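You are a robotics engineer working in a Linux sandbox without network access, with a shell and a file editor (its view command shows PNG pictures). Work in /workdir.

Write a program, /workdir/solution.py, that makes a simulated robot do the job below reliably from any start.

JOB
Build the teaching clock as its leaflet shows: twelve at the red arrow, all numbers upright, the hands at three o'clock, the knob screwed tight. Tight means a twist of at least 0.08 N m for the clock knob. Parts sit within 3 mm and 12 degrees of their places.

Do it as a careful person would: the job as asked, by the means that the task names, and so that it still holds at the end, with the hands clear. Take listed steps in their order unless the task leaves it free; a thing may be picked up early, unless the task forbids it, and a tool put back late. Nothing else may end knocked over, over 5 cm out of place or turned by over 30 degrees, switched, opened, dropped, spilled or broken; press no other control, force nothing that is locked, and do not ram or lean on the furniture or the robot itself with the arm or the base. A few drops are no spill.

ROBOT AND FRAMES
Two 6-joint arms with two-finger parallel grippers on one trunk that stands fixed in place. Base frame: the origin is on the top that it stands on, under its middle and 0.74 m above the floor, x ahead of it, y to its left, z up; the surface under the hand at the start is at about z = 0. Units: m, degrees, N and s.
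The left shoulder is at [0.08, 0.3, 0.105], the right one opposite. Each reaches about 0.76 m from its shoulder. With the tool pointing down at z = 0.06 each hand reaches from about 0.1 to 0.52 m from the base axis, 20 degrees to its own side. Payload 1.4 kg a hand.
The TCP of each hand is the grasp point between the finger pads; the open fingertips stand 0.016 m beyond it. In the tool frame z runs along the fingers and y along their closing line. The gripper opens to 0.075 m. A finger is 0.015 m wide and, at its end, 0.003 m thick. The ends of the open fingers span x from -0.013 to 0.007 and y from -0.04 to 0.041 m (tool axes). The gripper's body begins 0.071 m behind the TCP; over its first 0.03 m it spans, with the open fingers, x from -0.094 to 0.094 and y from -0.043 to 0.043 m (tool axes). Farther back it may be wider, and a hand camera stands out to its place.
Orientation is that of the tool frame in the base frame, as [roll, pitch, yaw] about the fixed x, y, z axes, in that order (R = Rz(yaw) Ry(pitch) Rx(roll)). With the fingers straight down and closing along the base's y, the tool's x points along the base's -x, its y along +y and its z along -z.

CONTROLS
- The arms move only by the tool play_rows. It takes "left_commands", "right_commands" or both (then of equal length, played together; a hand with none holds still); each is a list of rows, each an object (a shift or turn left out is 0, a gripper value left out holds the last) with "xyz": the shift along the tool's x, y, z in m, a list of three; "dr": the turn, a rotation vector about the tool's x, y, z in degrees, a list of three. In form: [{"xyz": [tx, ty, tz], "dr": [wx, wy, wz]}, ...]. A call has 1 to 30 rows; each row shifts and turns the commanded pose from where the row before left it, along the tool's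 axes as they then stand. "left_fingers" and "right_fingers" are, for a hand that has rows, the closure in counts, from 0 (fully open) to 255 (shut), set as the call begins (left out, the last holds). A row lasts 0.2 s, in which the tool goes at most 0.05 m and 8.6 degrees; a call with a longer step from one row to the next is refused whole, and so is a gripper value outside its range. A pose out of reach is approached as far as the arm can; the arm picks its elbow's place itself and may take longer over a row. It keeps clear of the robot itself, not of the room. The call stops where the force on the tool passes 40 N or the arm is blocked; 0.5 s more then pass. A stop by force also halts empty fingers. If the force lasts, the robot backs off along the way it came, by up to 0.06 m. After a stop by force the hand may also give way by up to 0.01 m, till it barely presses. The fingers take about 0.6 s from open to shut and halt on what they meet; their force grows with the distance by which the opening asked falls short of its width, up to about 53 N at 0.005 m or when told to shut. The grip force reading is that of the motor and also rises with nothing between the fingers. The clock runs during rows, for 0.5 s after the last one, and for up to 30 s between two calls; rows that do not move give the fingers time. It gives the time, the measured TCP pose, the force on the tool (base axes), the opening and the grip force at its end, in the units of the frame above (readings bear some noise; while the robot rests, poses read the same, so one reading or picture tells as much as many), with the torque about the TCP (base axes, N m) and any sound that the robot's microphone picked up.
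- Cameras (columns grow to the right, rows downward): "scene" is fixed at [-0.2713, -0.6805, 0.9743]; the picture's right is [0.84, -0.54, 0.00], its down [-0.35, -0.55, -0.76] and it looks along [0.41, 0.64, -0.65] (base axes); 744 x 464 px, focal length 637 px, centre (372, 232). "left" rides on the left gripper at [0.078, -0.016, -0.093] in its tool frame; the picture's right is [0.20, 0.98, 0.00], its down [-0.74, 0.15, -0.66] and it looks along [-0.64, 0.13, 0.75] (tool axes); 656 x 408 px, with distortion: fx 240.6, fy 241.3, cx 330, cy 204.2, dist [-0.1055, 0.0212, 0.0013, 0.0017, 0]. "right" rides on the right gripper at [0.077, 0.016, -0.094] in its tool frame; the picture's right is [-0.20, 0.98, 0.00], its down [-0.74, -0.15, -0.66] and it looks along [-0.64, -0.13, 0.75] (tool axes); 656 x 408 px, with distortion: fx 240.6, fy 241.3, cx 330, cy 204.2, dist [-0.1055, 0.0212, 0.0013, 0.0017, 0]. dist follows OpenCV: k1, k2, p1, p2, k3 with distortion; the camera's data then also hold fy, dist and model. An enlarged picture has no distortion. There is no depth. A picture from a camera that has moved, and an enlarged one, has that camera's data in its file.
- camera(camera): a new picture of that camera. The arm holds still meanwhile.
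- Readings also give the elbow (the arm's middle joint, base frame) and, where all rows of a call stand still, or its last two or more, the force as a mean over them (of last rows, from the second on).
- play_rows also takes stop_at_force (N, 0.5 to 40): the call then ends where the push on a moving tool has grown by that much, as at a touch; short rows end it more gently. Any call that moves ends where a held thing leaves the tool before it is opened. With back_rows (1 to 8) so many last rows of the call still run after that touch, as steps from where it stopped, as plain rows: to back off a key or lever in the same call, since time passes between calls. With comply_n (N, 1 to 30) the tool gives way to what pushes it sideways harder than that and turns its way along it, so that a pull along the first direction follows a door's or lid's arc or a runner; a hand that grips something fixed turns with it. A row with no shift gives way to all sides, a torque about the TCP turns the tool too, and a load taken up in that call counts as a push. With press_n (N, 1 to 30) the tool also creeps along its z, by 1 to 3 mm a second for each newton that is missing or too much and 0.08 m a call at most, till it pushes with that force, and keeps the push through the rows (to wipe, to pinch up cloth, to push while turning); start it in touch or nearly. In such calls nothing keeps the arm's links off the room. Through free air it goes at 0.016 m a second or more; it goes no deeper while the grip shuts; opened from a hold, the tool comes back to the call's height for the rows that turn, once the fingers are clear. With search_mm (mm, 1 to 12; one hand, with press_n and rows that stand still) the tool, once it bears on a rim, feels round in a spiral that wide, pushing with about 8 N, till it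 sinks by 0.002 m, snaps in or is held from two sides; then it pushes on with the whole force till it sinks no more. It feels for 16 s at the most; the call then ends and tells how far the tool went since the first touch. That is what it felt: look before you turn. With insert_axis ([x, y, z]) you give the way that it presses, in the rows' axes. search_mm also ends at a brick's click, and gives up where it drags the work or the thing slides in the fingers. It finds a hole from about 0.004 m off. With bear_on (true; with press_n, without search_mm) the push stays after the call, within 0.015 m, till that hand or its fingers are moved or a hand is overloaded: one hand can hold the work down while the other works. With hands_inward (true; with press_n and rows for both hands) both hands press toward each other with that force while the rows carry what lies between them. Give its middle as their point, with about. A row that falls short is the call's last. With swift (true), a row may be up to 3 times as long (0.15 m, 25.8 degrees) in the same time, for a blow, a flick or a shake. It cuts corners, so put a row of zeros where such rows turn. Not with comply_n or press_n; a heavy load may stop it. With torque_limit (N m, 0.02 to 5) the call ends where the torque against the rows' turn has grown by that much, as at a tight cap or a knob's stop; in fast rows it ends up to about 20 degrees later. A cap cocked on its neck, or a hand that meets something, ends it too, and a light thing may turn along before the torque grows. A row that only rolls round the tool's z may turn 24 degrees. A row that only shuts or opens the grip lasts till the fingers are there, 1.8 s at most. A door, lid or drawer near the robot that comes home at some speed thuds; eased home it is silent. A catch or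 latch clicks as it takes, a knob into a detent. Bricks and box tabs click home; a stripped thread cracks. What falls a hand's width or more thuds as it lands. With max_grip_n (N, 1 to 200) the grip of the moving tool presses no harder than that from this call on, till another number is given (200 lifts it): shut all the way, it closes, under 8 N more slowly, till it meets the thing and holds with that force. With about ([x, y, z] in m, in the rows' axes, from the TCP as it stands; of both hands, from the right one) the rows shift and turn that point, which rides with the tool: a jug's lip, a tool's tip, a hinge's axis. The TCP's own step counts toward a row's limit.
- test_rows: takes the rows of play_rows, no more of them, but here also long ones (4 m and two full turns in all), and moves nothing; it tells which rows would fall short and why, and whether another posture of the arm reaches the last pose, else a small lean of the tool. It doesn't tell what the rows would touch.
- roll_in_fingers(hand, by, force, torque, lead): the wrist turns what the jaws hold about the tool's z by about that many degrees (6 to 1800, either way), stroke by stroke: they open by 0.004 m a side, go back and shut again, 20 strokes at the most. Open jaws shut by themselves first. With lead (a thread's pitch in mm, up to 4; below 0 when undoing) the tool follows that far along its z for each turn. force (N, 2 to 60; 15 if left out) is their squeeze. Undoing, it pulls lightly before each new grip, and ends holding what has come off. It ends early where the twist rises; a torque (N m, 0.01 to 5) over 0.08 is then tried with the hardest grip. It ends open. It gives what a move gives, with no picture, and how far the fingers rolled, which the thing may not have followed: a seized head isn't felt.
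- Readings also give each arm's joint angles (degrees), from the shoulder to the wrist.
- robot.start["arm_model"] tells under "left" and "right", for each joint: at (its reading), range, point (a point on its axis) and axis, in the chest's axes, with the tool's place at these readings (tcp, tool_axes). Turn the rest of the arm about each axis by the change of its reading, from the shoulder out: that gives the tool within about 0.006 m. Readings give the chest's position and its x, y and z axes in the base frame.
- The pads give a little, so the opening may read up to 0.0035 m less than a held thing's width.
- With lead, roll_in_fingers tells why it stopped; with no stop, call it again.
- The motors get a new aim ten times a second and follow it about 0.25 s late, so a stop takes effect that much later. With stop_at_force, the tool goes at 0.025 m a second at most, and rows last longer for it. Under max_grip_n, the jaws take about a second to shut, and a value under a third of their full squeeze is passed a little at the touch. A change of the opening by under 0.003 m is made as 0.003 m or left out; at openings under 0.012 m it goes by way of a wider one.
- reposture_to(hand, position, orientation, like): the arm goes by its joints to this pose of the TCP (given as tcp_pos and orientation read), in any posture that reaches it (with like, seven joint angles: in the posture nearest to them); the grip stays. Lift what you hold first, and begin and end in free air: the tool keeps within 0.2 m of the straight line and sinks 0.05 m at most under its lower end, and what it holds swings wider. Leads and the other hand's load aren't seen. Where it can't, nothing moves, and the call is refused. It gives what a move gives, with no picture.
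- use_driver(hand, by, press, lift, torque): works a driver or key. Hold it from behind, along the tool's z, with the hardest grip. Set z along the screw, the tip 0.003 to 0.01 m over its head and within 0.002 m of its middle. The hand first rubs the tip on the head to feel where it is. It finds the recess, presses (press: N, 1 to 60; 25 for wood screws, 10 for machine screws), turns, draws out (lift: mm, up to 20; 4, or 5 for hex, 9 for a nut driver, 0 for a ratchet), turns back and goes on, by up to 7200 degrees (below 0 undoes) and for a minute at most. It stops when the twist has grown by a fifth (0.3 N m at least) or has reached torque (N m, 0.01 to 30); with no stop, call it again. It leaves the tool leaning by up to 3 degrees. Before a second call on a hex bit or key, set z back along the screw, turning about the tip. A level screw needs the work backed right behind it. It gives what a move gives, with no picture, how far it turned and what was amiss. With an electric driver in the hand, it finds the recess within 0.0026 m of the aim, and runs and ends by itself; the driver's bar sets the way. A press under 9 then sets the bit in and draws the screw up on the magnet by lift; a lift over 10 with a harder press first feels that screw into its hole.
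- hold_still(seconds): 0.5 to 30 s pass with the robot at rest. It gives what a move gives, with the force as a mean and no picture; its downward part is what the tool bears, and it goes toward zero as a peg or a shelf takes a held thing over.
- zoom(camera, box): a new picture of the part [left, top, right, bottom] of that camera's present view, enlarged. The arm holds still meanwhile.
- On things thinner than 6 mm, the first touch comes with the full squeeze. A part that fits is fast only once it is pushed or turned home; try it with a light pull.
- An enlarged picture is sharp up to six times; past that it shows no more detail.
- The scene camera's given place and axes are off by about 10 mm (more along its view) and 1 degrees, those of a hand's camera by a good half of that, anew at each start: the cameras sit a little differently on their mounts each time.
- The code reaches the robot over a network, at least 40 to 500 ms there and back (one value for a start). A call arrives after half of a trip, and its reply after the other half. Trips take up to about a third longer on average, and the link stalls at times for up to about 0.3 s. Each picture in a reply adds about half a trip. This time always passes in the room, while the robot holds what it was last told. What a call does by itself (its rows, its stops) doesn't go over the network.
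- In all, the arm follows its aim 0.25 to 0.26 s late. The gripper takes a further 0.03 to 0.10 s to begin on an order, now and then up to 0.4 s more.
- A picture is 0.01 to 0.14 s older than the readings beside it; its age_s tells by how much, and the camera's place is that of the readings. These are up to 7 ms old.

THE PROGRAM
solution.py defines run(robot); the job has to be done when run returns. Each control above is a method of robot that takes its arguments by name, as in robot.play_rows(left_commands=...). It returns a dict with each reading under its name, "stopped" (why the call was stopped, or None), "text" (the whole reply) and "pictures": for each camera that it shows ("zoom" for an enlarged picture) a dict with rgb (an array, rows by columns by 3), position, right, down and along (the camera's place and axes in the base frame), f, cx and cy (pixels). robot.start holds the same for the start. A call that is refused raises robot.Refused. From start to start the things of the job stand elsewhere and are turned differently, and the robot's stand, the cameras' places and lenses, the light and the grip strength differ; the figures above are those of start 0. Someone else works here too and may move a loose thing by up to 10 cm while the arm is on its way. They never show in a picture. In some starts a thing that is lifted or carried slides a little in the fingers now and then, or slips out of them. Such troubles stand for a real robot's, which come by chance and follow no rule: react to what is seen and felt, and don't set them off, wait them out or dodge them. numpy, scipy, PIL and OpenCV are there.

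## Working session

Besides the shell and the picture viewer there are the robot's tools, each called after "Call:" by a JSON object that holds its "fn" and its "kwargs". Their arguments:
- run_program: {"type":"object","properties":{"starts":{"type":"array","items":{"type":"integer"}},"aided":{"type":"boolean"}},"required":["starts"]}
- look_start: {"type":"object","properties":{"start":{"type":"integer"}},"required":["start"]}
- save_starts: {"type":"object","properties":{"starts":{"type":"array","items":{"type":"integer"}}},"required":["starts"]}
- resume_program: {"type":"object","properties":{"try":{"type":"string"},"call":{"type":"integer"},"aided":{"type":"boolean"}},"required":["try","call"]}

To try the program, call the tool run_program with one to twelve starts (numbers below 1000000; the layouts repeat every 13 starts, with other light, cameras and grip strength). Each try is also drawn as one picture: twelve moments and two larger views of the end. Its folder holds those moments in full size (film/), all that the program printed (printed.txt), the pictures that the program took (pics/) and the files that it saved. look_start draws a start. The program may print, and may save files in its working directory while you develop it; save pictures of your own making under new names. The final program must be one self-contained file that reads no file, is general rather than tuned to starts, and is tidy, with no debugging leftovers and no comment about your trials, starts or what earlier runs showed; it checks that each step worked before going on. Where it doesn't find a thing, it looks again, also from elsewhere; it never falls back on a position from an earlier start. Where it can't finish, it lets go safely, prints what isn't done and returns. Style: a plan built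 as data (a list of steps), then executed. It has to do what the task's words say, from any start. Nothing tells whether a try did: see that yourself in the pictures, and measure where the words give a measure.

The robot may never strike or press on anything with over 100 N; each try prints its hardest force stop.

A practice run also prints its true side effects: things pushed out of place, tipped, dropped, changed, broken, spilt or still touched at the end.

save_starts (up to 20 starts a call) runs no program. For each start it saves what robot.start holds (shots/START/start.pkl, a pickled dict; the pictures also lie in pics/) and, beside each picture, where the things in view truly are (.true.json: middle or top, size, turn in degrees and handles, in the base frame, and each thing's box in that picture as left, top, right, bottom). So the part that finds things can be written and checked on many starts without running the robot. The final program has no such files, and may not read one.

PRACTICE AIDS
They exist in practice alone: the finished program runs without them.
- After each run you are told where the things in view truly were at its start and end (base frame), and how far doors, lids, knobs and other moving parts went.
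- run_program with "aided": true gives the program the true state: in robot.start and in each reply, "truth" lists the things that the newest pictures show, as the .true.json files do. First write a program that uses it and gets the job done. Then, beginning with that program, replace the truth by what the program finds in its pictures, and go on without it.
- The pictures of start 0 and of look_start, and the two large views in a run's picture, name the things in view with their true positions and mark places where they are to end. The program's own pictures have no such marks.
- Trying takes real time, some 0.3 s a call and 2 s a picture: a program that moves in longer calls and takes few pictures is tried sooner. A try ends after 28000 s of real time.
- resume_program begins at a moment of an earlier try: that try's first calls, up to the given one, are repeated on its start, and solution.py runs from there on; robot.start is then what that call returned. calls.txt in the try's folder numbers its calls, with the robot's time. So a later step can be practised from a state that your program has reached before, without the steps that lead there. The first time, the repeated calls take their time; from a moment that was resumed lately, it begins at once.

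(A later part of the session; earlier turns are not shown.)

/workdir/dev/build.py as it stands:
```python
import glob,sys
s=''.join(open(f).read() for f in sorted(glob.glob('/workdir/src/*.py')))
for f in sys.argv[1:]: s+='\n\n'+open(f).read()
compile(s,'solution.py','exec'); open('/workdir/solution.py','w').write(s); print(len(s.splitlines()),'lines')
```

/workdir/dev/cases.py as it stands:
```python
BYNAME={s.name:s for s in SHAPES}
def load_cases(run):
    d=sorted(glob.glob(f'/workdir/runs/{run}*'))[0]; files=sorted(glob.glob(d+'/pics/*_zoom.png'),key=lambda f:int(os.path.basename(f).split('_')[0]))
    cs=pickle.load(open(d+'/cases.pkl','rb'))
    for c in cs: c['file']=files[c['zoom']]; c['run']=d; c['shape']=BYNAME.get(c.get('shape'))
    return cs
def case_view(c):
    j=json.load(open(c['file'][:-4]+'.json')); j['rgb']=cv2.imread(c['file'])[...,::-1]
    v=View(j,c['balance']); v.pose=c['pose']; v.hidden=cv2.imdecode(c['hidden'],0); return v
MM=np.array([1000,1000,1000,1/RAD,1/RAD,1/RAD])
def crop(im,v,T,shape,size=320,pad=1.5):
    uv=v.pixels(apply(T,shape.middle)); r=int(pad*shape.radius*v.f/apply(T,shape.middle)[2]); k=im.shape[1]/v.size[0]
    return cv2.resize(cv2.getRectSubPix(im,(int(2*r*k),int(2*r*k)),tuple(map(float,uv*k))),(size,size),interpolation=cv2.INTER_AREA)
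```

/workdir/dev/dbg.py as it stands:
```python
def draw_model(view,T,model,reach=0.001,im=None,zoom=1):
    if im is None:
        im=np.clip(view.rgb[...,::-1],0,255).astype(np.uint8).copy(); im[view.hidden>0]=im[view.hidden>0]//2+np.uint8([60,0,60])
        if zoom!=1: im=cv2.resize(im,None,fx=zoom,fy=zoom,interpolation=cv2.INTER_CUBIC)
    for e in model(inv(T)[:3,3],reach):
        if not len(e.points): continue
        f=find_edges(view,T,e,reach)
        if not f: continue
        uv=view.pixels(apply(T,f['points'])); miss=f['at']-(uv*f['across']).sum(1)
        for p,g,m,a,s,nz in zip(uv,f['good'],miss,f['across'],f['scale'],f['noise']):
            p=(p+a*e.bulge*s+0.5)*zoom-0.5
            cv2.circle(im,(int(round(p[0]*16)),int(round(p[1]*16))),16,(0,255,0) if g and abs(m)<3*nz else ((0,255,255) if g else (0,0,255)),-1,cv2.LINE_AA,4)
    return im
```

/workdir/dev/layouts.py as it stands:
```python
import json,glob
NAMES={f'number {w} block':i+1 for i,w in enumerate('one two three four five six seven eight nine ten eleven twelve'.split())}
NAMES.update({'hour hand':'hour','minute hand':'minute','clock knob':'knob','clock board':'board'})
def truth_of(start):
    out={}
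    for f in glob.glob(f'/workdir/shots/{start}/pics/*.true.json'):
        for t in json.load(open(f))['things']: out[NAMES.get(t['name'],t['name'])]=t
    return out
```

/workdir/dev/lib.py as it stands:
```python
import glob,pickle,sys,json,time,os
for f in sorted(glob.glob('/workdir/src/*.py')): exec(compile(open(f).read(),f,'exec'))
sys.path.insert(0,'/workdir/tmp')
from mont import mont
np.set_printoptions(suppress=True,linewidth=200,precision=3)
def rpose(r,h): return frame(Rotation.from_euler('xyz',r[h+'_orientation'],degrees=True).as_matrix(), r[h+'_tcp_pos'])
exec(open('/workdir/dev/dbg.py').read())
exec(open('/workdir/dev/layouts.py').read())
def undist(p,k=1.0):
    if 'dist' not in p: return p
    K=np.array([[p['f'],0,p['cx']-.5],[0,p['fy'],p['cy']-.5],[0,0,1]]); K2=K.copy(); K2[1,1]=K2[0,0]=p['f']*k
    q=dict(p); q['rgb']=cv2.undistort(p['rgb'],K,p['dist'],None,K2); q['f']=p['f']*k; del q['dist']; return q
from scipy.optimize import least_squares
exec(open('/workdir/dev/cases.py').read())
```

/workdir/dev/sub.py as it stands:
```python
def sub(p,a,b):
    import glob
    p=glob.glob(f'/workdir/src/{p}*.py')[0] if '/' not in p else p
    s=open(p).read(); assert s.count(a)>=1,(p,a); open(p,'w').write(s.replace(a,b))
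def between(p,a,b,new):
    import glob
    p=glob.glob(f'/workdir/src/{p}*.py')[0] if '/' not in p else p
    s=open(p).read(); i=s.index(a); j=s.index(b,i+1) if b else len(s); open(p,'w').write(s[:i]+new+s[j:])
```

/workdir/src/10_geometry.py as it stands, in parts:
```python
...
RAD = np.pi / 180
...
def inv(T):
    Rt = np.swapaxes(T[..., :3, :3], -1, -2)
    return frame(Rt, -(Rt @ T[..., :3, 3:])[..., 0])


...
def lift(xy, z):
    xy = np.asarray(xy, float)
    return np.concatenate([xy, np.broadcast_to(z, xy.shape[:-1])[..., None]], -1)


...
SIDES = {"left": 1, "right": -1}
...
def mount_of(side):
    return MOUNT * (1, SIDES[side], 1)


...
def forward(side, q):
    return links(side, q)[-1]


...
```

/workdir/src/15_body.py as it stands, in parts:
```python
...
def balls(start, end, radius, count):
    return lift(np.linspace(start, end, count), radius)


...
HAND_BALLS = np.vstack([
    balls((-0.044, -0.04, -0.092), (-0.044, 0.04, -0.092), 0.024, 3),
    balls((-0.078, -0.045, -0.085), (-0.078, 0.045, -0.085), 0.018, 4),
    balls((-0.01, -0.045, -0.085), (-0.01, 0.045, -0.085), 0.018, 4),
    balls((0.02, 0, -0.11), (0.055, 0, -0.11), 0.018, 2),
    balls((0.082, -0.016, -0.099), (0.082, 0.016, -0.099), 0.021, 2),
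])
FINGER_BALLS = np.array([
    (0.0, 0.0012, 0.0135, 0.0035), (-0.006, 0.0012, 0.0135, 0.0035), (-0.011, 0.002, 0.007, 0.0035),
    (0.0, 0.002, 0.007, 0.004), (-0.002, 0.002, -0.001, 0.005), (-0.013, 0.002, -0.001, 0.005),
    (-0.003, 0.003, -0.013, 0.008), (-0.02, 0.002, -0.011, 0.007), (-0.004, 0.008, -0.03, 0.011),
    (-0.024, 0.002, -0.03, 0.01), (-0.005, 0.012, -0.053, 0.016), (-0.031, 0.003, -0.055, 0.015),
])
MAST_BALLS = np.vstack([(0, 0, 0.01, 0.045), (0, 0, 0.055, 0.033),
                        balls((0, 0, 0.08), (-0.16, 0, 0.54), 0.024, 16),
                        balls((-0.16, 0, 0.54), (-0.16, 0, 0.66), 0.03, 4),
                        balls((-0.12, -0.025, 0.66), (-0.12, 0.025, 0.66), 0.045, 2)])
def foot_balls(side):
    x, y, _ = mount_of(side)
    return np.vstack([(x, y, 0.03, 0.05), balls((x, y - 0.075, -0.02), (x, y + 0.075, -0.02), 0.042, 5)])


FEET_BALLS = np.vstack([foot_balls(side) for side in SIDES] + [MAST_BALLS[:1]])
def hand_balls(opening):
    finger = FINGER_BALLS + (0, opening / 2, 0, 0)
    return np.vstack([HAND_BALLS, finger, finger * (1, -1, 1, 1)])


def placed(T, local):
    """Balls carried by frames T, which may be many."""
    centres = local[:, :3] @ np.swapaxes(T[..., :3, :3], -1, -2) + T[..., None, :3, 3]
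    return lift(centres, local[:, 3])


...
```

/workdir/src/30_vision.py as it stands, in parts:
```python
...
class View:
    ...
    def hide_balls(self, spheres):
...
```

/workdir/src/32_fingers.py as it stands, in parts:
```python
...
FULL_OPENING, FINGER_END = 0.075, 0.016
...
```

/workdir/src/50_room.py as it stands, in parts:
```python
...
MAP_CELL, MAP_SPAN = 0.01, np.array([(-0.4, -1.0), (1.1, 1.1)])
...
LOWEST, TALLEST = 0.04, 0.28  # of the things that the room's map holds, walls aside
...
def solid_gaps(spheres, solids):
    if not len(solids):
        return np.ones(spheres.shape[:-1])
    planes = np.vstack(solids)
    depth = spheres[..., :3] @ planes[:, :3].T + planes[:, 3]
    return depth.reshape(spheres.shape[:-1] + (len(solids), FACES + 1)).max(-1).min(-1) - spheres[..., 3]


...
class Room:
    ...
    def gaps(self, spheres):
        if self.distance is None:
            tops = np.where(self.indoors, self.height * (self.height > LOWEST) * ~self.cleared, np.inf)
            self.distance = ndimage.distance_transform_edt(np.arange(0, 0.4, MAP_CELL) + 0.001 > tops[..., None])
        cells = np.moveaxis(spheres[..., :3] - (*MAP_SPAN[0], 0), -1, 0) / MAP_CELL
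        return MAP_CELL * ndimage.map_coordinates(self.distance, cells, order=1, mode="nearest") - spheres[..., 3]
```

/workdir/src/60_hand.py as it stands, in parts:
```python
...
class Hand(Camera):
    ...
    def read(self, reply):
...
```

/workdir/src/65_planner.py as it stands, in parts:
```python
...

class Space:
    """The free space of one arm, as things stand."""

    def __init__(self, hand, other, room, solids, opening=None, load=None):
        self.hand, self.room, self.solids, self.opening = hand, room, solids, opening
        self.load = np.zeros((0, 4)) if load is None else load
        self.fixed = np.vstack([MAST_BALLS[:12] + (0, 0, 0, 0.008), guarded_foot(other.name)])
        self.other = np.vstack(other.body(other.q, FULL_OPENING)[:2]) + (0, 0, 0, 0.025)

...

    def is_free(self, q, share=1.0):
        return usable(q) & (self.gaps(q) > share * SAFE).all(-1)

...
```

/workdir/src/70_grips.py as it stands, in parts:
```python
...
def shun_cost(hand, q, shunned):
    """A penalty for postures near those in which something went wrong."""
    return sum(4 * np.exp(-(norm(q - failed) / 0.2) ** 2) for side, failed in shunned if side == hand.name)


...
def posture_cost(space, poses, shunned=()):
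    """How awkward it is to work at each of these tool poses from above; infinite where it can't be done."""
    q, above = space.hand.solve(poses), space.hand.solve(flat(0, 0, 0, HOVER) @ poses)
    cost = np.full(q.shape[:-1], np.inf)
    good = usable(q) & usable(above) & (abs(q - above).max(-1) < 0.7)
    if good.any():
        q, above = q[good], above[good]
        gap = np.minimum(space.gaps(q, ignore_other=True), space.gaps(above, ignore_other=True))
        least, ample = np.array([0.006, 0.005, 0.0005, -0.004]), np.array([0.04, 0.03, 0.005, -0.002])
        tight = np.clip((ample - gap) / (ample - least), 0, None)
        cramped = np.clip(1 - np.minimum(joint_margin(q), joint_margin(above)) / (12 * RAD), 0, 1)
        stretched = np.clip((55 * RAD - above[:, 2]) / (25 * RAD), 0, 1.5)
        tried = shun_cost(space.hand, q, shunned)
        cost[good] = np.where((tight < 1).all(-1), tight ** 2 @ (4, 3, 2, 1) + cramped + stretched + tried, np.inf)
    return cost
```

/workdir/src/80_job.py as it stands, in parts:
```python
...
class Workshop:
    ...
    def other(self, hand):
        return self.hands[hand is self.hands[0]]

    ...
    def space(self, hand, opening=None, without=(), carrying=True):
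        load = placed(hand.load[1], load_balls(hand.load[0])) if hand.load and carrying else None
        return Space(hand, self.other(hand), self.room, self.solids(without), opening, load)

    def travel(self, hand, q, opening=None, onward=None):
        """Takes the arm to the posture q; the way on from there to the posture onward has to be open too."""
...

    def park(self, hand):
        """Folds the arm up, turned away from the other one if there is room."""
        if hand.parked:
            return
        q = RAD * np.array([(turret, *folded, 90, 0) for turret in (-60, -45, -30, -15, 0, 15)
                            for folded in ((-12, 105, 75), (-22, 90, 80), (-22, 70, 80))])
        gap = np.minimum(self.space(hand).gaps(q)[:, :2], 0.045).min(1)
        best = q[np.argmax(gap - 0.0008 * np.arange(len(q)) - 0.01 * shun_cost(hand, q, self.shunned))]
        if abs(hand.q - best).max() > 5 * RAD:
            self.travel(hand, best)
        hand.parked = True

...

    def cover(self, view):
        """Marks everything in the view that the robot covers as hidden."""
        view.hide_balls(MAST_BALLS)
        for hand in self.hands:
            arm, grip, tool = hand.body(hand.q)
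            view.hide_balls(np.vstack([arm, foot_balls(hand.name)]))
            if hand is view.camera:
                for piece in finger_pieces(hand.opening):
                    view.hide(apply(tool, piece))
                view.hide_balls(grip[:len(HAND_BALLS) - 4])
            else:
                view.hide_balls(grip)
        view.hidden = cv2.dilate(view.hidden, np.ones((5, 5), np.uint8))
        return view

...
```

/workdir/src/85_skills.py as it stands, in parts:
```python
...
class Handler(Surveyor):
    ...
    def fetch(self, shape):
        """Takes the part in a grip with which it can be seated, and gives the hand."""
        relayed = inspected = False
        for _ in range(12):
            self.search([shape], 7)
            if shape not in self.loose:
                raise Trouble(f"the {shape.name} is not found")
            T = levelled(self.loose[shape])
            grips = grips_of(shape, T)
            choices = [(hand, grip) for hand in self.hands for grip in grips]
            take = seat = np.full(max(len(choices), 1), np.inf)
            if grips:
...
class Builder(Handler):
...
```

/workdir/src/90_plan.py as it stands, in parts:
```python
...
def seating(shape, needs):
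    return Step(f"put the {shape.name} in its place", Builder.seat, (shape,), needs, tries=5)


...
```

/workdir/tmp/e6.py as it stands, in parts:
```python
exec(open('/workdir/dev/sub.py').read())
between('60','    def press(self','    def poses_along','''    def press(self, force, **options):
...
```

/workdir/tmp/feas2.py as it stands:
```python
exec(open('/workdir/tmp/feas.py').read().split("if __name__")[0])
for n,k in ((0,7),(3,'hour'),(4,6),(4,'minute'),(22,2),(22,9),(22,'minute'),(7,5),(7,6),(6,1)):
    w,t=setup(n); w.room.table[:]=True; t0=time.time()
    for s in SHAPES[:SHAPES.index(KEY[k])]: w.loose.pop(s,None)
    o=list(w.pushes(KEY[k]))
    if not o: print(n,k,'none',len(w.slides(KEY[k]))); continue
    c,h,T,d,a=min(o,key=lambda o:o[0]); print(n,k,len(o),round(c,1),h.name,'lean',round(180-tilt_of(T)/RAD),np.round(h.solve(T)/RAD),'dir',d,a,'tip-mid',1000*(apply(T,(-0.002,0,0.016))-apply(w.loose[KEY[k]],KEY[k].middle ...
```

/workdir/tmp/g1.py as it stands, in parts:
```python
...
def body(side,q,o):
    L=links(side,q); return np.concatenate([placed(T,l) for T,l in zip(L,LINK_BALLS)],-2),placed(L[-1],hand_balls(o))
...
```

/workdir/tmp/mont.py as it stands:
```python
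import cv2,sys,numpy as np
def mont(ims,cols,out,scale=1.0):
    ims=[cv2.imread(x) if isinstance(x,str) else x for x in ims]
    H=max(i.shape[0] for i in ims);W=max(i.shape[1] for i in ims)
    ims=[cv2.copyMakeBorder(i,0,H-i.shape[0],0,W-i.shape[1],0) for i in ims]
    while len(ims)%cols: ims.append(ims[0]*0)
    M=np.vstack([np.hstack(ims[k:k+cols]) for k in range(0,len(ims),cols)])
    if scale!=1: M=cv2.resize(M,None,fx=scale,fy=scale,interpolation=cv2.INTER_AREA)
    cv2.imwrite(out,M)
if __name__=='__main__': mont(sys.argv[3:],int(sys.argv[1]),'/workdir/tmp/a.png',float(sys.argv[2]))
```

```bash
cd /workdir; grep -n "HAND_BALLS\|foot_balls\|FEET_BALLS\|guarded_foot\|\.body(\|hand_balls" src/*.py; grep -n "def true_tool" -A32 src/40*.py; grep -n "220\]\|221\]\|222\]\|223\]\|224\]\|225\]\|226\]" runs/026_start10/trace.txt | cut -c1-220
```

```text
src/15_body.py:19:HAND_BALLS = np.vstack([
src/15_body.py:38:def foot_balls(side):
src/15_body.py:43:FEET_BALLS = np.vstack([foot_balls(side) for side in SIDES] + [MAST_BALLS[:1]])
src/15_body.py:46:def hand_balls(opening):
src/15_body.py:48:    return np.vstack([HAND_BALLS, finger, finger * (1, -1, 1, 1)])
src/50_room.py:85:        from_feet = (norm(MAP[..., None, :] - FEET_BALLS[:, :2]) - FEET_BALLS[:, 3]).min(-1)
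src/60_hand.py:177:        return arm, placed(tool, hand_balls(self.opening if opening is None else opening)), tool
src/65_planner.py:19:def guarded_foot(side):
src/65_planner.py:21:    spheres = foot_balls(side)
src/65_planner.py:33:        self.fixed = np.vstack([MAST_BALLS[:12] + (0, 0, 0, 0.008), guarded_foot(other.name)])
src/65_planner.py:34:        self.other = np.vstack(other.body(other.q, FULL_OPENING)[:2]) + (0, 0, 0, 0.025)
src/65_planner.py:39:        arm, grip, tool = self.hand.body(np.nan_to_num(q), self.opening)
src/65_planner.py:41:        bulk = arm.shape[-2] - 1 + len(HAND_BALLS)
src/65_planner.py:43:        to_robot = np.min([gaps(every, robot).min(-1), gaps(grip, guarded_foot(self.hand.name)).min(-1),
src/80_job.py:18:        arms = [part for hand in self.hands for part in hand.body(hand.q)[:2]]
src/80_job.py:90:            arm, grip, tool = hand.body(hand.q)
src/80_job.py:91:            view.hide_balls(np.vstack([arm, foot_balls(hand.name)]))
src/80_job.py:95:                view.hide_balls(grip[:len(HAND_BALLS) - 4])
src/85_skills.py:117:        return np.min([solid_gaps(spheres, sides), self.room.gaps(spheres), gaps(spheres, FEET_BALLS)], 0)
32:def true_tool(side, q, errors):
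33-    return foot_error(side, errors) @ forward(side, bent(q, errors)) @ nudge(errors[15:])
34-
35-
36-def readings_for(side, T, errors):
37-    """The joint readings at which the tool is truly at T."""
38-    true = inverse(side, inv(foot_error(side, errors)) @ T @ inv(nudge(errors[15:])))
39-    q = true - errors[:6]
40-    for _ in range(3):
41-        q = q + true - bent(q, errors)
42-    return q
43-
44-
45-class Calibration:
46-    """A Kalman filter over the errors of both arms and of the scene camera, and the board's place."""
47-
48-    SLOTS = {"left": slice(0, 21), "right": slice(21, 42), "scene": slice(42, 48), "board": slice(48, 51)}
49-
50-    def __init__(self):
51-        self.mean = np.zeros(51)
52-        self.spread = np.diag(np.concatenate([ARM_DOUBT, ARM_DOUBT, SCENE_DOUBT, [1, 1, 1]]) ** 2)
53-
54-    def errors(self, name, state=None):
55-        return (self.mean if state is None else state)[self.SLOTS[name]]
56-
57-    @property
58-    def board(self):
59-        return flat(*self.errors("board"))
60-
61-    def knows_scene(self):
62-        return np.diag(self.spread)[self.SLOTS["scene"]][3:].max() < (0.5 * RAD) ** 2
63-
64-    def loosen_board(self, shift, angle):
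277:[220] glide left miss [ 0.2 -1.1 -2.1] [ 0.1  0.1 -0. ] F [-3.1  3.4 -1.2]
278:[221] see_board left sup 0.95 162 surprise 0.72 board [352.6  -7.8 -93.2]
279:[221] see_seated block 7 [ 0.3  0.7 -1.4  0.5 -0.5 -0. ]
280:[221] STEP put the block 8 in its place clock 298.1 cpu 19.62
281:[221] PICK block 8 left width 27.14 cost 0.21
282:[224] STOPPED stopped in row 6 (right hand): the arm was blocked; the commanded pose is now the measured one
283:[224] follow left 3 q [86. 32. 74. 72. 96. 73.] miss [25.1  3.  11.4]
284:[224] TROUBLE the left arm does not get there: stopped in row 6 (right hand): the arm was blocked; the commanded pose is now the measured one
285:[224] PICK block 8 right width 27.14 cost 0.21
286:[225] TEXT stops so far: 1
287:[225] follow left 2 q [-62. -23.  71.  80.  89.  -1.] miss [-3.6  1.1 -1.8]
```

```bash
cd /workdir; cat > tmp/b1.py <<'E'
exec(open('/workdir/dev/lib.py').read())
st,log=pickle.load(open('runs/026_start10/log.pkl','rb'))
for n in range(220,226):
    name,k,r=log[n-1]
    print(n,name,[ (a,len(b)) if isinstance(b,list) else (a,b) for a,b in k.items()])
    if 'right_tcp_pos' in r: print('   L',r['left_joint angles'],r['left_ft_force'],'R',r['right_joint angles'],r['right_tcp_pos'],r['right_ft_force'],r['clock'])
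r=log[223][2]
class R: pass
R.start=st; w=Builder(R)
for h in w.hands: h.read(r)
a=np.vstack(w.hands[0].body(w.hands[0].q)[:2]); b=np.vstack(w.hands[1].body(w.hands[1].q)[:2]); g=gaps(a,b); print(g.argmin(),g.min(),a[g.argmin()],gaps(b,a).argmin())
print(r['text'][:600])
E
python tmp/b1.py; grep -n "follow right" runs/026_start10/trace.txt | sed -n 1,100p | awk -F']' '{print}' | grep "^2[0-9][0-9]\|^1[89][0-9]" | tail -5
```

```text
220 play_rows [('left_commands', 3)]
   L [50.4, 15.3, 0.0, 98.9, 70.4, 75.8, -104.7] [-3.1, 3.4, -1.2] R [-60.7, -21.8, 0.0, 69.9, 79.9, 89.6, -0.5] [0.1716, -0.4973, 0.3755] [0.1, -0.1, -0.2] 298.1
221 zoom [('camera', 'left'), ('box', 4)]
222 test_rows [('left_commands', 30)]
223 play_rows [('left_commands', 30), ('left_fingers', 61)]
   L [58.0, 12.7, 0.0, 82.3, 64.2, 93.8, 67.4] [0.4, 1.0, 0.7] R [-60.7, -21.8, 0.0, 69.9, 79.9, 89.6, -0.5] [0.1716, -0.4972, 0.3755] [0.7, -0.1, -0.7] 305.4
224 play_rows [('left_commands', 6), ('left_fingers', 61)]
   L [85.8, 31.5, 0.0, 73.8, 72.1, 95.7, 72.9] [0.9, -7.9, 1.1] R [-60.8, -21.6, 0.0, 69.9, 79.9, 89.6, -0.5] [0.1717, -0.4979, 0.375] [0.4, 0.0, 3.6] 307.4
225 play_rows [('left_commands', 24)]
   L [-61.9, -22.5, 0.0, 70.9, 79.5, 88.5, -0.6] [0.1, -1.1, -4.9] R [-60.8, -21.7, 0.0, 69.9, 79.9, 89.6, -0.5] [0.1718, -0.4977, 0.375] [-0.1, 0.3, 1.4] 312.9
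14 0.04060815866894727 [ 0.094 -0.162  0.251  0.036] 4
clock: 307.4
left_tcp_pos: [0.0644, -0.1087, 0.0791]
left_orientation: [-179.3, 6.2, 167.2]
left_ft_force: [0.9, -7.9, 1.1]
left_wrist_torque: [0.06, 0.0, 0.01]
left_grip_width: 0.0574
left_grasp_force: 0.1
left_joint angles: [85.8, 31.5, 0.0, 73.8, 72.1, 95.7, 72.9]
left_elbow: [0.0709, 0.1418, 0.3299]
right_tcp_pos: [0.1717, -0.4979, 0.375]
right_orientation: [-179.8, 51.8, 120.0]
right_ft_force: [0.4, 0.0, 3.6]
right_wrist_torque: [0.01, -0.01, 0.02]
right_grip_width: 0.0326
right_grasp_force: 0.1
right_joint angles: [-60.8, -21.6, 0.0, 69.9, 79.9, 89.6, -0.5]
right_elbow: [0.0218, -0.2321,
216:[174] follow right 3 q [43. 15. 97. 72. 93. 74.] miss [-0.9 -1.1  0.7]
233:[183] follow right 3 q [ 35.   1. 118.  63.  91. -85.] miss [-0.9 -0.2 -0.7]
240:[193] follow right 3 q [ 60.  28.  78.  76.  92. -29.] miss [-1.6  0.2 -0.3]
257:[203] follow right 2 q [-61. -22.  70.  80.  90.  -0.] miss [-2.  -3.  -0.4]
289:[227] follow right 3 q [ 91. -20. 134.  71. 102. 102.] miss [ 0.9 -1.7  0.7]
```

```bash
cd /workdir; cat > tmp/ed.py <<'E'
exec(open('/workdir/dev/sub.py').read())
between('15','HAND_BALLS = np.vstack([','FINGER_BALLS =','''CAMERA_BALLS = np.vstack([balls((0.025, 0, -0.108), (0.055, 0, -0.108), 0.012, 2),
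                          balls((0.081, -0.016, -0.101), (0.081, 0.016, -0.101), 0.016, 2)])
PALM_BALLS = np.vstack([(-0.044, 0, -0.1, 0.03), balls((-0.074, -0.028, -0.08), (-0.074, 0.028, -0.08), 0.018, 3),
                        balls((-0.011, -0.028, -0.085), (-0.011, 0.028, -0.085), 0.016, 3)])
''')
between('15','FINGER_BALLS =','MAST_BALLS =','''FINGER_BALLS = np.array([
    (-0.084, 0.018, -0.064, 0.013), (-0.058, 0.008, -0.052, 0.012), (-0.031, 0.003, -0.055, 0.015),
    (-0.005, 0.012, -0.053, 0.016), (-0.039, 0.006, -0.03, 0.009), (-0.024, 0.002, -0.03, 0.01),
    (-0.004, 0.008, -0.03, 0.011), (-0.02, 0.002, -0.011, 0.007), (-0.003, 0.003, -0.013, 0.008),
    (-0.013, 0.002, -0.001, 0.005), (-0.002, 0.002, -0.001, 0.005), (0.0, 0.002, 0.007, 0.004),
    (-0.011, 0.002, 0.007, 0.0035), (-0.006, 0.0012, 0.0135, 0.0035), (0.0, 0.0012, 0.0135, 0.0035),
])
HAND_BULK = len(CAMERA_BALLS) + len(PALM_BALLS) + 2 * 4  # so many balls come before the slender ends of the fingers
''')
sub('15','MAST_BALLS = np.vstack([(0, 0, 0.01, 0.045), (0, 0, 0.055, 0.033),','MAST_BALLS = np.vstack([(0, 0, 0.01, 0.046), (0, 0, 0.055, 0.04),')
between('15','def hand_balls','def placed','''def hand_balls(opening):
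    finger = FINGER_BALLS + (0, opening / 2, 0, 0)
    return np.vstack([CAMERA_BALLS, PALM_BALLS, np.hstack([finger, finger * (1, -1, 1, 1)]).reshape(-1, 4)])


''')
between('15','def foot_balls','FEET_BALLS =','''def foot_balls(side):
    x, y, _ = mount_of(side)
    return np.vstack([(x, y, 0.03, 0.05), balls((x, y - 0.075, -0.02), (x, y + 0.075, -0.02), 0.042, 5)])


def guard_balls(side):
    """The room that the robot, going by its readings, keeps free round a foot."""
    x, y, _ = mount_of(side)
    return np.vstack([(x, y, 0.03, 0.05), balls((x + 0.003, y - 0.068, 0.04), (x + 0.003, y + 0.068, 0.04), 0.043, 7)])


GUARD_BALLS = np.vstack([guard_balls(side) for side in SIDES] + [MAST_BALLS[:8] + (0, 0, 0, 0.004)])
''')
between('65','def guarded_foot','class Space','')
between('65','        self.fixed =','    def is_free','''        self.other = np.vstack(other.body(other.q, FULL_OPENING)[:2]) + (0, 0, 0, 0.025)
        self.fixed = np.vstack([MAST_BALLS[:12], FEET_BALLS, self.other[0] - (0, 0, 0, 0.025)]) + (0, 0, 0, 0.004)

    def gaps(self, q, ignore_other=False):
        """Least distances to the room, to the robot itself, to low things and to the table."""
        valid, q = np.isfinite(q).all(-1), np.nan_to_num(q)
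        arm, grip, tool = self.hand.body(q, self.opening)
        every = np.concatenate([arm[..., 2:, :], grip, placed(tool, self.load)], -2)
        as_read = placed(forward(self.hand.name, q) @ inv(tool), grip)
        robot = self.fixed if ignore_other else np.vstack([self.fixed, self.other])
        to_robot = np.min([gaps(every, robot).min(-1), gaps(as_read, GUARD_BALLS).min(-1),
                           gaps(grip, arm[..., :9, :]).min(-1) + 0.005], 0)
        height, bulk = every[..., 2] - every[..., 3], arm.shape[-2] - 2 + HAND_BULK
        to_things = np.full(height.shape, 0.05)
        to_things[height < 0.11] = solid_gaps(every[height < 0.11], self.solids)
        to_things[..., :bulk] = np.minimum(to_things[..., :bulk], height[..., :bulk]) - 0.004
        found = np.stack([self.room.gaps(every).min(-1), to_robot, to_things.min(-1), height.min(-1)], -1)
        return np.where(valid[..., None], found, -1.0)

''')
sub('15','''    centres = local[:, :3] @ np.swapaxes(T[..., :3, :3], -1, -2) + T[..., None, :3, 3]
    return lift(centres, local[:, 3])''','''    centres = local[..., :3] @ np.swapaxes(T[..., :3, :3], -1, -2) + T[..., None, :3, 3]
    return lift(centres, local[..., 3])''')
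sub('80','view.hide_balls(grip[:len(HAND_BALLS) - 4])','view.hide_balls(grip[len(CAMERA_BALLS):HAND_BULK - 4])')
sub('70','np.array([0.006, 0.005, 0.0005, -0.004]), np.array([0.04, 0.03, 0.005, -0.002])','np.array([0.006, 0.001, 0.0005, -0.004]), np.array([0.04, 0.025, 0.005, -0.002])')
between('80','    def park','    def cover','''    def park(self, hand, avoid=None):
        """Folds the arm up, turned away from the other one if there is room, and clear of the balls avoid."""
        def clearance(q):
            return 1.0 if avoid is None else gaps(np.concatenate(hand.body(q)[:2], -2)[..., 2:, :], avoid).min(-1)

        if hand.parked and clearance(hand.q) > 0.06:
            return
        q = RAD * np.array([(turret, *folded, 90, 0) for turret in (-60, -45, -30, -15, 0, 15)
                            for folded in ((-12, 105, 75), (-22, 90, 80), (-22, 70, 80), (10, 60, 80))])
        gap = np.minimum(self.space(hand).gaps(q)[:, :2].min(1), np.minimum(clearance(q) - 0.025, 0.045))
        best = q[np.argmax(gap - 0.0006 * np.arange(len(q)) - 0.01 * shun_cost(hand, q, self.shunned))]
        if abs(hand.q - best).max() > 5 * RAD:
            self.travel(hand, best)
        hand.parked = True

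    def go(self, hand, q, opening=None, onward=None):
        """Travels, with the other arm out of the way."""
        ends = [q] if onward is None else [q, onward]
        self.park(self.other(hand), np.vstack([part for end in ends for part in hand.body(end)[:2]]))
        self.travel(hand, q, opening, onward)

''')
E
python tmp/ed.py; python dev/build.py; time python tmp/feas.py 0 1 2 3 4 5 6 7 8 22 10 11 12; python tmp/feas2.py
```

```text
2743 lines
0 board [30. 13.] -93 block 1(47,-21) relay 0.0+0.8/inf; block 7(14,26) hard 3.7+0.8/5.7; block 11:?; hour hand:?
1 board [37. 18.] -92 minute hand(25,-15) relay 0.0+2.2/4.5
2 board [38. 12.] -43 block 2(68,29) relay 3.9+0.8/7.8; hour hand(41,50) relay 0.0+1.9/inf; minute hand(6,-6) hard 1.3+2.2/5.2
3 board [35. 15.] -71 block 1(35,-17) relay 0.0+0.8/4.9; block 10(44,-11) relay 0.0+0.8/4.0; hour hand(10,41) NOGRIP inf+1.9/inf
4 board [42.  8.] -24 block 1(63,-26) relay 2.7+1.1/8.3; block 2(18,-26) relay 0.2+1.2/inf; block 3(64,16) relay 4.5+1.6/inf; block 6(70,4) NOGRIP inf+0.8/inf; block 8(66,-8) relay 4.7+0.8/inf; block 10(33,-17) relay 0.0+0.8/inf; minute hand(78,5) NOGRIP inf+2.2/inf
5 board [29. 38.] -86 block 1(32,14) relay 0.0+0.8/inf; knob(38,81) relay 3.2+0.0/5.7
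6 board [35. 38.] -85 block 1(16,26) relay 1.3+0.8/inf; block 10(15,36) relay 2.5+0.8/inf
7 board [31. 16.] -136 block 6(13,22) relay 4.8+0.8/inf; block 12:?; minute hand(8,-3) hard 1.3+2.2/5.7
8 board [36. 17.] -96 block 7:?; block 8(46,-7) relay 0.2+0.8/3.8
22 board [34. -8.] -5 block 2(74,-4) NOGRIP inf+0.8/inf; block 4(45,14) relay 0.0+0.8/inf; block 6(36,13) relay 0.0+0.8/inf; block 7(60,7) relay 2.6+0.8/8.6; block 9(79,8) NOGRIP inf+0.8/inf; hour hand(55,17) relay 0.5+1.9/inf; minute hand(4,13) relay 2.6+2.2/inf; knob(57,-1) relay 2.8+0.0/5.4
10 board [34. -1.] -93 block 6:?; hour hand(21,20) relay 0.2+1.9/5.9; minute hand(19,-26) relay 1.1+2.2/inf
11 board [30. 16.] -97 block 6(49,-18) relay 0.2+0.8/7.5; block 10(53,-8) relay 1.2+0.8/7.7
12 board [34. 18.] -93 block 7:?; block 8(45,-7) relay 0.1+0.8/inf; block 10(47,-16) relay 0.2+0.8/6.7; block 12:?
0 7 27 2.7 right lean 46 [73. 51. 64. 28. 61. 10.] dir [ 0.259 -0.966  0.   ] 0.0 tip-mid [-6.942 24.698  4.622] gaps [916.467  18.525   8.458  13.707] 1.6
3 hour 23 2.3 left lean 21 [-36.  -4. 139.  66.  87. -64.] dir [-0.5    0.866  0.   ] 0.0 tip-mid [ 11.021 -19.656  -0.545] gaps [1370.685   24.455   42.174    2.382] 2.8
4 6 20 6.9 left lean 58 [ 24.  63.  57.   1.  87. -92.] dir [-0.966  0.259  0.   ] 0.0 tip-mid [27.303 -6.761  2.824] gaps [1347.531   73.332   19.448   12.083] 1.3
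4 minute 7 12.5 left lean 65 [ 18.  80.  30.   7. 110.  96.] dir [-0.866 -0.5    0.   ] 0.0 tip-mid [14.745  7.952  0.867] gaps [1359.164   60.936    4.316    2.221] 0.3
22 2 17 8.3 right lean 63 [  22.   72.   46.    0.   80. -102.] dir [-0.966 -0.259  0.   ] 0.0 tip-mid [25.434  6.286  2.966] gaps [914.809  67.733   4.636   8.636] 1.1
22 9 1 15.7 left lean 68 [ 15.  81.  29.   2.  76. -96.] dir [-0.5   -0.866  0.   ] 0.0 tip-mid [11.28  19.526  3.118] gaps [1365.154   60.018    4.653    8.653] 0.2
22 minute 64 2.0 right lean 8 [ 89.  27.  96.  49.  86. 102.] dir [ 0.707 -0.707  0.   ] 0.0 tip-mid [-16.091  15.673  -1.199] gaps [883.942  32.642  46.      2.275] 2.2
7 5 27 1.3 left lean 27 [129. -14. 143.  26.  99. -47.] dir [0.5   0.866 0.   ] 0.0 tip-mid [-11.96  -21.62    2.583] gaps [1098.134   28.842   46.      12.966] 3.4
7 6 11 2.5 right lean 28 [77. 42. 76. 35. 87. 76.] dir [-0.259 -0.966  0.   ] 0.0 tip-mid [ 6.699 27.04   2.202] gaps [906.29   21.954  18.768  12.691] 0.7
6 1 36 1.4 left lean 22 [-25.  -9. 143.  66.  82.  32.] dir [ 0.259 -0.966  0.   ] 0.0 tip-mid [-6.985 24.67   2.931] gaps [1359.706   20.064   11.114   12.714] 2.6
real	0m12.386s
user	0m21.561s
sys	0m0.989s
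```

```bash
cd /workdir; cat > tmp/ed.py <<'E'
exec(open('/workdir/dev/sub.py').read())
sub('90','needs, tries=5)','needs, tries=8)')
sub('85','''        relayed = inspected = False
        for _ in range(12):''','''        relayed = inspected = False
        for _ in range(16):''')
E
python tmp/ed.py; python dev/build.py dev/rec.py
```

```text
2850 lines
```

Call:
{"fn": "run_program", "kwargs": {"starts": [0,3,4,22], "aided": true}}

```text
start 0: the program ran to its end; ended at 816 s after 527 calls; force stops 0; side effects: none; picture: runs/033_start0/film.png
truly, at the start (base frame, m): clock board middle [0.305, 0.127, 0.025], turned -93.0 degrees; number one block middle [0.469, -0.209, 0.013], turned 0.0 degrees; number two block middle [0.133, 0.547, 0.013], turned -51.0 degrees; number three block middle [0.309, -0.056, 0.013], turned 125.0 degrees; number four block middle [0.387, 0.418, 0.013], turned -154.0 degrees; number five block middle [0.155, -0.052, 0.013], turned 23.0 degrees; number six block middle [0.284, -0.121, 0.013], turned -107.0 degrees; number seven block middle [0.14, 0.257, 0.013], turned -173.0 degrees; number eight block middle [0.061, 0.101, 0.013], turned -133.0 degrees; number nine block middle [0.347, 0.33, 0.013], turned 145.0 degrees; number ten block middle [0.154, -0.137, 0.013], turned 4.0 degrees; number twelve block middle [0.239, 0.614, 0.013], turned 82.0 degrees; minute hand middle [0.332, -0.255, 0.005], turned -132.0 degrees; clock knob middle [0.303, 0.56, 0.008], turned 8.0 degrees; long wall middle [0.257, -0.36, 0.041], turned -90.0 degrees; long divider middle [0.215, -0.36, 0.041], turned -90.0 degrees
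truly, at the end (base frame, m): clock board middle [0.307, 0.128, 0.025], turned -93.0 degrees; number one block middle [0.386, 0.076, 0.022], turned -94.0 degrees; number two block middle [0.349, 0.044, 0.022], turned -93.0 degrees; number three block middle [0.302, 0.033, 0.022], turned -93.0 degrees; number four block middle [0.254, 0.049, 0.022], turned -94.0 degrees; number five block middle [0.222, 0.087, 0.022], turned -93.0 degrees; number six block middle [0.212, 0.134, 0.022], turned -95.0 degrees; number seven block middle [0.227, 0.181, 0.022], turned -93.0 degrees; number eight block middle [0.264, 0.213, 0.022], turned -93.0 degrees; number nine block middle [0.312, 0.223, 0.022], turned -93.0 degrees; number ten block middle [0.36, 0.208, 0.022], turned -94.0 degrees; number eleven block middle [0.391, 0.171, 0.022], turned -93.0 degrees; number twelve block middle [0.402, 0.123, 0.022], turned -93.0 degrees; hour hand middle [0.304, 0.113, 0.024], turned 173.0 degrees; minute hand middle [0.334, 0.127, 0.033], turned -94.0 degrees; clock knob middle [0.307, 0.128, 0.048], turned -2.0 degrees
527 calls 204 pics 40 cpu; []

start 3: the program ran to its end; ended at 785 s after 530 calls; force stops 0; side effects: none; picture: runs/033_start3/film.png
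truly, at the start (base frame, m): clock board middle [0.348, 0.153, 0.025], turned -71.0 degrees; number one block middle [0.35, -0.167, 0.013], turned 32.0 degrees; number two block middle [0.503, 0.379, 0.013], turned 62.0 degrees; number three block middle [0.146, -0.125, 0.013], turned -118.0 degrees; number four block middle [0.4, 0.374, 0.013], turned -76.0 degrees; number five block middle [0.11, 0.186, 0.013], turned 49.0 degrees; number six block middle [0.108, 0.051, 0.013], turned 69.0 degrees; number seven block middle [0.461, 0.524, 0.013], turned 18.0 degrees; number eight block middle [0.322, -0.058, 0.013], turned -173.0 degrees; number nine block middle [0.258, 0.422, 0.013], turned -54.0 degrees; number ten block middle [0.437, -0.114, 0.013], turned 178.0 degrees; number eleven block middle [0.306, 0.492, 0.013], turned -4.0 degrees; number twelve block middle [0.247, 0.613, 0.013], turned 98.0 degrees; hour hand middle [0.118, 0.407, 0.005], turned -105.0 degrees; minute hand middle [0.246, -0.132, 0.005], turned -68.0 degrees; clock knob middle [0.301, 0.351, 0.008], turned -59.0 degrees
truly, at the end (base frame, m): clock board middle [0.349, 0.154, 0.025], turned -72.0 degrees; number one block middle [0.442, 0.134, 0.022], turned -72.0 degrees; number two block middle [0.419, 0.09, 0.022], turned -71.0 degrees; number three block middle [0.379, 0.064, 0.022], turned -71.0 degrees; number four block middle [0.329, 0.061, 0.022], turned -71.0 degrees; number five block middle [0.286, 0.083, 0.022], turned -72.0 degrees; number six block middle [0.258, 0.124, 0.022], turned -72.0 degrees; number seven block middle [0.256, 0.173, 0.022], turned -71.0 degrees; number eight block middle [0.278, 0.217, 0.022], turned -72.0 degrees; number nine block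 middle [0.32, 0.243, 0.022], turned -72.0 degrees; number ten block middle [0.369, 0.246, 0.022], turned -72.0 degrees; number eleven block middle [0.412, 0.224, 0.022], turned -74.0 degrees; number twelve block middle [0.439, 0.183, 0.022], turned -73.0 degrees; hour hand middle [0.354, 0.138, 0.024], turned -161.0 degrees; minute hand middle [0.375, 0.16, 0.033], turned -75.0 degrees; clock knob middle [0.349, 0.154, 0.048], turned 172.0 degrees
530 calls 201 pics 48 cpu; []

start 4: the program ran to its end; ended at 933 s after 660 calls; force stops 0; side effects: none; picture: runs/033_start4/film.png
truly, at the start (base frame, m): clock board middle [0.418, 0.078, 0.025], turned -24.0 degrees; number one block middle [0.63, -0.259, 0.013], turned -97.0 degrees; number two block middle [0.175, -0.255, 0.013], turned 113.0 degrees; number three block middle [0.645, 0.157, 0.013], turned -144.0 degrees; number four block middle [0.213, -0.18, 0.013], turned 104.0 degrees; number five block middle [0.446, -0.179, 0.013], turned 61.0 degrees; number six block middle [0.701, 0.043, 0.013], turned 147.0 degrees; number seven block middle [0.098, -0.142, 0.013], turned 161.0 degrees; number eight block middle [0.664, -0.082, 0.013], turned 74.0 degrees; number nine block middle [0.214, 0.017, 0.013], turned -150.0 degrees; number ten block middle [0.326, -0.173, 0.013], turned 106.0 degrees; number eleven block middle [0.025, -0.144, 0.013], turned -113.0 degrees; number twelve block middle [0.088, 0.024, 0.013], turned 45.0 degrees; hour hand middle [0.211, -0.071, 0.005], turned -177.0 degrees; minute hand middle [0.779, 0.078, 0.005], turned 13.0 degrees; clock knob middle [0.214, 0.196, 0.008], turned -13.0 degrees
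truly, at the end (base frame, m): clock board middle [0.418, 0.078, 0.025], turned -24.0 degrees; number one block middle [0.495, 0.135, 0.022], turned -24.0 degrees; number two block middle [0.513, 0.089, 0.022], turned -22.0 degrees; number three block middle [0.645, 0.157, 0.013], turned -144.0 degrees; number four block middle [0.474, 0.001, 0.022], turned -23.0 degrees; number five block middle [0.429, -0.016, 0.022], turned -23.0 degrees; number six block middle [0.379, -0.009, 0.022], turned -22.0 degrees; number seven block middle [0.341, 0.023, 0.022], turned -24.0 degrees; number eight block middle [0.323, 0.067, 0.022], turned -24.0 degrees; number nine block middle [0.331, 0.116, 0.022], turned -24.0 degrees; number ten block middle [0.362, 0.155, 0.022], turned -24.0 degrees; number eleven block middle [0.408, 0.173, 0.022], turned -23.0 degrees; number twelve block middle [0.457, 0.166, 0.022], turned -24.0 degrees; hour hand middle [0.433, 0.072, 0.024], turned -114.0 degrees; minute hand middle [0.779, 0.078, 0.005], turned 13.0 degrees; clock knob middle [0.214, 0.196, 0.008], turned -13.0 degrees
Not done: put the block 3 in its place (the block 3 is out of reach)
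Not done: put the minute hand in its place (the minute hand is out of reach)
Not done: put the knob in its place (could not put the minute hand in its place)
Not done: screw the knob tight (could not put the knob in its place)
Not done: set the hands to three o'clock (could not screw the knob tight)
660 calls 296 pics 85 cpu; ['138:the block 3 is out of reach', '141:the block 3 is out of reach', '144:the block 3 is out of reach', '147:the block 3 is out of reach', '150:the block 3 is out of reach', '154:the block 3 is out of reach', '157:the block 3 is out of reach', '160:the block 3 is out of reach', '162:the left arm does not get there: something holds it back', '164:the left arm does not get there: something holds it back', "188:the block 4 can't be seated as it is held", "204:the block 4 can't be seated as it is held", '426:the left arm does not get there: something holds it back', '585:the block 3 is out of reach', '589:the block 3 is out of reach', '592:the block 3 is out of reach', '595:the block 3 is out of reach', '598:the block 3 is out of reach', '601:the block 3 is out of reach', '604:the block 3 is out of reach', '608:the block 3 is out of reach', '631:the minute hand is out of reach', '634:the minute hand is out of reach', '638:the minute hand is out of reach', '642:the minute hand is out of reach', '645:the minute hand is out of reach', '649:the minute hand is out of reach', '652:the minute hand is out of reach', '655:the minute hand is out of reach', '657:the left arm does not get there: something holds it back', '659:the left arm does not get there: something holds it back']

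start 22: the program ran to its end; ended at 1391 s after 787 calls; force stops 0; side effects: none; picture: runs/033_start22/film.png
truly, at the start (base frame, m): clock board middle [0.344, -0.075, 0.025], turned -5.0 degrees; number one block middle [0.279, 0.129, 0.013], turned -122.0 degrees; number two block middle [0.736, -0.039, 0.013], turned -17.0 degrees; number three block middle [0.163, 0.132, 0.013], turned 100.0 degrees; number four block middle [0.453, 0.143, 0.013], turned 166.0 degrees; number five block middle [0.168, -0.116, 0.013], turned -40.0 degrees; number six block middle [0.359, 0.129, 0.013], turned 168.0 degrees; number seven block middle [0.598, 0.074, 0.013], turned -83.0 degrees; number eight block middle [0.08, -0.032, 0.013], turned -176.0 degrees; number nine block middle [0.794, 0.075, 0.013], turned -127.0 degrees; number ten block middle [0.232, 0.213, 0.013], turned -77.0 degrees; number eleven block middle [0.428, 0.228, 0.013], turned -117.0 degrees; number twelve block middle [0.553, 0.262, 0.013], turned 63.0 degrees; hour hand middle [0.545, 0.182, 0.005], turned 7.0 degrees; minute hand middle [0.031, 0.103, 0.005], turned 170.0 degrees; clock knob middle [0.566, -0.006, 0.008], turned 148.0 degrees
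truly, at the end (base frame, m): clock board middle [0.344, -0.073, 0.025], turned -6.0 degrees; number one block middle [0.4, 0.003, 0.022], turned -6.0 degrees; number two block middle [0.43, -0.035, 0.022], turned -6.0 degrees; number three block middle [0.438, -0.083, 0.022], turned -6.0 degrees; number four block middle [0.419, -0.13, 0.022], turned -6.0 degrees; number five block middle [0.382, -0.16, 0.022], turned -7.0 degrees; number six block middle [0.333, -0.167, 0.022], turned -6.0 degrees; number seven block middle [0.288, -0.15, 0.022], turned -6.0 degrees; number eight block middle [0.256, -0.111, 0.022], turned -6.0 degrees; number nine block middle [0.794, 0.075, 0.013], turned -127.0 degrees; number ten block middle [0.267, -0.017, 0.022], turned -6.0 degrees; number eleven block middle [0.305, 0.013, 0.022], turned -7.0 degrees; number twelve block middle [0.354, 0.021, 0.022], turned -7.0 degrees; hour hand middle [0.359, -0.074, 0.024], turned -95.0 degrees; minute hand middle [0.348, -0.046, 0.033], turned -8.0 degrees; clock knob middle [0.344, -0.073, 0.048], turned -97.0 degrees
Not done: put the block 9 in its place (the block 9 is out of reach)
787 calls 320 pics 103 cpu; ["229:the block 2 can't be taken", '436:the block 9 is out of reach', '439:the block 9 is out of reach', '442:the block 9 is out of reach', '445:the block 9 is out of reach', '448:the block 9 is out of reach', '451:the block 9 is out of reach', '454:the block 9 is out of reach', '457:the block 9 is out of reach', '518:the block 9 is out of reach', '521:the block 9 is out of reach', '524:the block 9 is out of reach', '527:the block 9 is out of reach', '530:the block 9 is out of reach', '533:the block 9 is out of reach', '536:the block 9 is out of reach', '539:the block 9 is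 out of reach']
```

```bash
cd /workdir; cat > tmp/roomv.py <<'E'
exec(open('/workdir/dev/lib.py').read())
ims=[]
for run in sys.argv[1:]:
    r=pickle.load(open(f'runs/{run}/room.pkl','rb')); h=r['height']*(r['height']>LOWEST)*~r['cleared']
    im=cv2.applyColorMap(np.uint8(h/0.28*255),cv2.COLORMAP_JET); im[h==0]=(200,200,200); im[(h==0)&r['table']]=(255,255,255); im[r['cleared']]=(200,255,200); im[~r['indoors']]=(60,60,60)
    k=4; im=cv2.resize(im,None,fx=k,fy=k,interpolation=cv2.INTER_NEAREST)
    for n,t in truth_of(int(run.split('start')[1])%13 if int(run.split('start')[1])%13!=9 else 22).items():
        p=((np.array(t['centre'][:2])-MAP_SPAN[0])/MAP_CELL+0.5)*k; cv2.circle(im,(int(p[1]),int(p[0])),int(k*(12.5 if n=='board' else 1.7)),(0,0,0),1)
    for y in (0.3,-0.3):
        p=((np.array([0.06,y])-MAP_SPAN[0])/MAP_CELL+0.5)*k; cv2.circle(im,(int(p[1]),int(p[0])),77*k,(255,0,255),1); cv2.circle(im,(int(p[1]),int(p[0])),3*k,(255,0,255),-1)
    ims.append(np.ascontiguousarray(im[::-1,::-1][:,60:-60]))
mont(ims,2,'tmp/a.png')
E
python tmp/roomv.py 033_start4 033_start22; grep -n "push\|PICK\|TROUBLE" runs/033_start22/trace.txt | sed -n 1,45p | cut -c1-150
```

```text
85:[69] PICK block 1 left width 27.14 cost 0.0
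118:[96] push block 2 True [0.736, -0.039, 0.013] 0
129:[106] push block 2 True [0.736, -0.039, 0.013] 0
144:[118] push block 2 True [0.739, -0.044, 0.013] 0
151:[127] push block 2 True [0.739, -0.044, 0.013] 0
167:[140] push block 2 True [0.735, -0.05, 0.013] 0
176:[150] push block 2 True [0.709, -0.06, 0.013] 0
183:[157] push block 2 True [0.709, -0.06, 0.013] 0
197:[169] push block 2 True [0.684, -0.034, 0.013] 0
202:[173] push block 2 True [0.684, -0.034, 0.013] 0
216:[185] push block 2 True [0.65, -0.016, 0.013] 0
217:[185] PICK block 2 left width 33.0 cost 4.56
229:[194] PICK block 2 left width 33.0 cost 5.37
250:[214] push block 2 True [0.618, 0.003, 0.013] 0
251:[214] PICK block 2 left width 33.0 cost 3.64
263:[223] PICK block 2 left width 33.0 cost 3.64
270:[229] TROUBLE the block 2 can't be taken
277:[234] PICK block 2 left width 33.0 cost 3.64
291:[248] PICK block 2 left width 33.0 cost 0.83
315:[266] PICK block 3 left width 29.0 cost 1.62
339:[284] PICK block 4 left width 36.0 cost 0.0
343:[287] PICK block 4 left width 24.0 cost 0.21
357:[301] PICK block 4 right width 36.0 cost 1.62
382:[320] PICK block 5 right width 31.18 cost 0.21
406:[338] PICK block 6 left width 27.0 cost 0.0
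421:[353] PICK block 6 right width 27.0 cost 0.21
446:[372] PICK block 7 left width 33.0 cost 2.53
450:[376] PICK block 7 left width 33.0 cost 2.53
465:[391] PICK block 7 right width 33.0 cost 0.0
490:[410] PICK block 8 right width 27.14 cost 1.86
518:[436] push block 9 False [0.794, 0.075, 0.013] 0
519:[436] TROUBLE the block 9 is out of reach
523:[439] push block 9 False [0.794, 0.075, 0.013] 0
524:[439] TROUBLE the block 9 is out of reach
528:[442] push block 9 False [0.794, 0.075, 0.013] 0
529:[442] TROUBLE the block 9 is out of reach
533:[445] push block 9 False [0.794, 0.075, 0.013] 0
534:[445] TROUBLE the block 9 is out of reach
538:[448] push block 9 False [0.794, 0.075, 0.013] 0
539:[448] TROUBLE the block 9 is out of reach
543:[451] push block 9 False [0.794, 0.075, 0.013] 0
544:[451] TROUBLE the block 9 is out of reach
548:[454] push block 9 False [0.794, 0.075, 0.013] 0
549:[454] TROUBLE the block 9 is out of reach
553:[457] push block 9 False [0.794, 0.075, 0.013] 0
```

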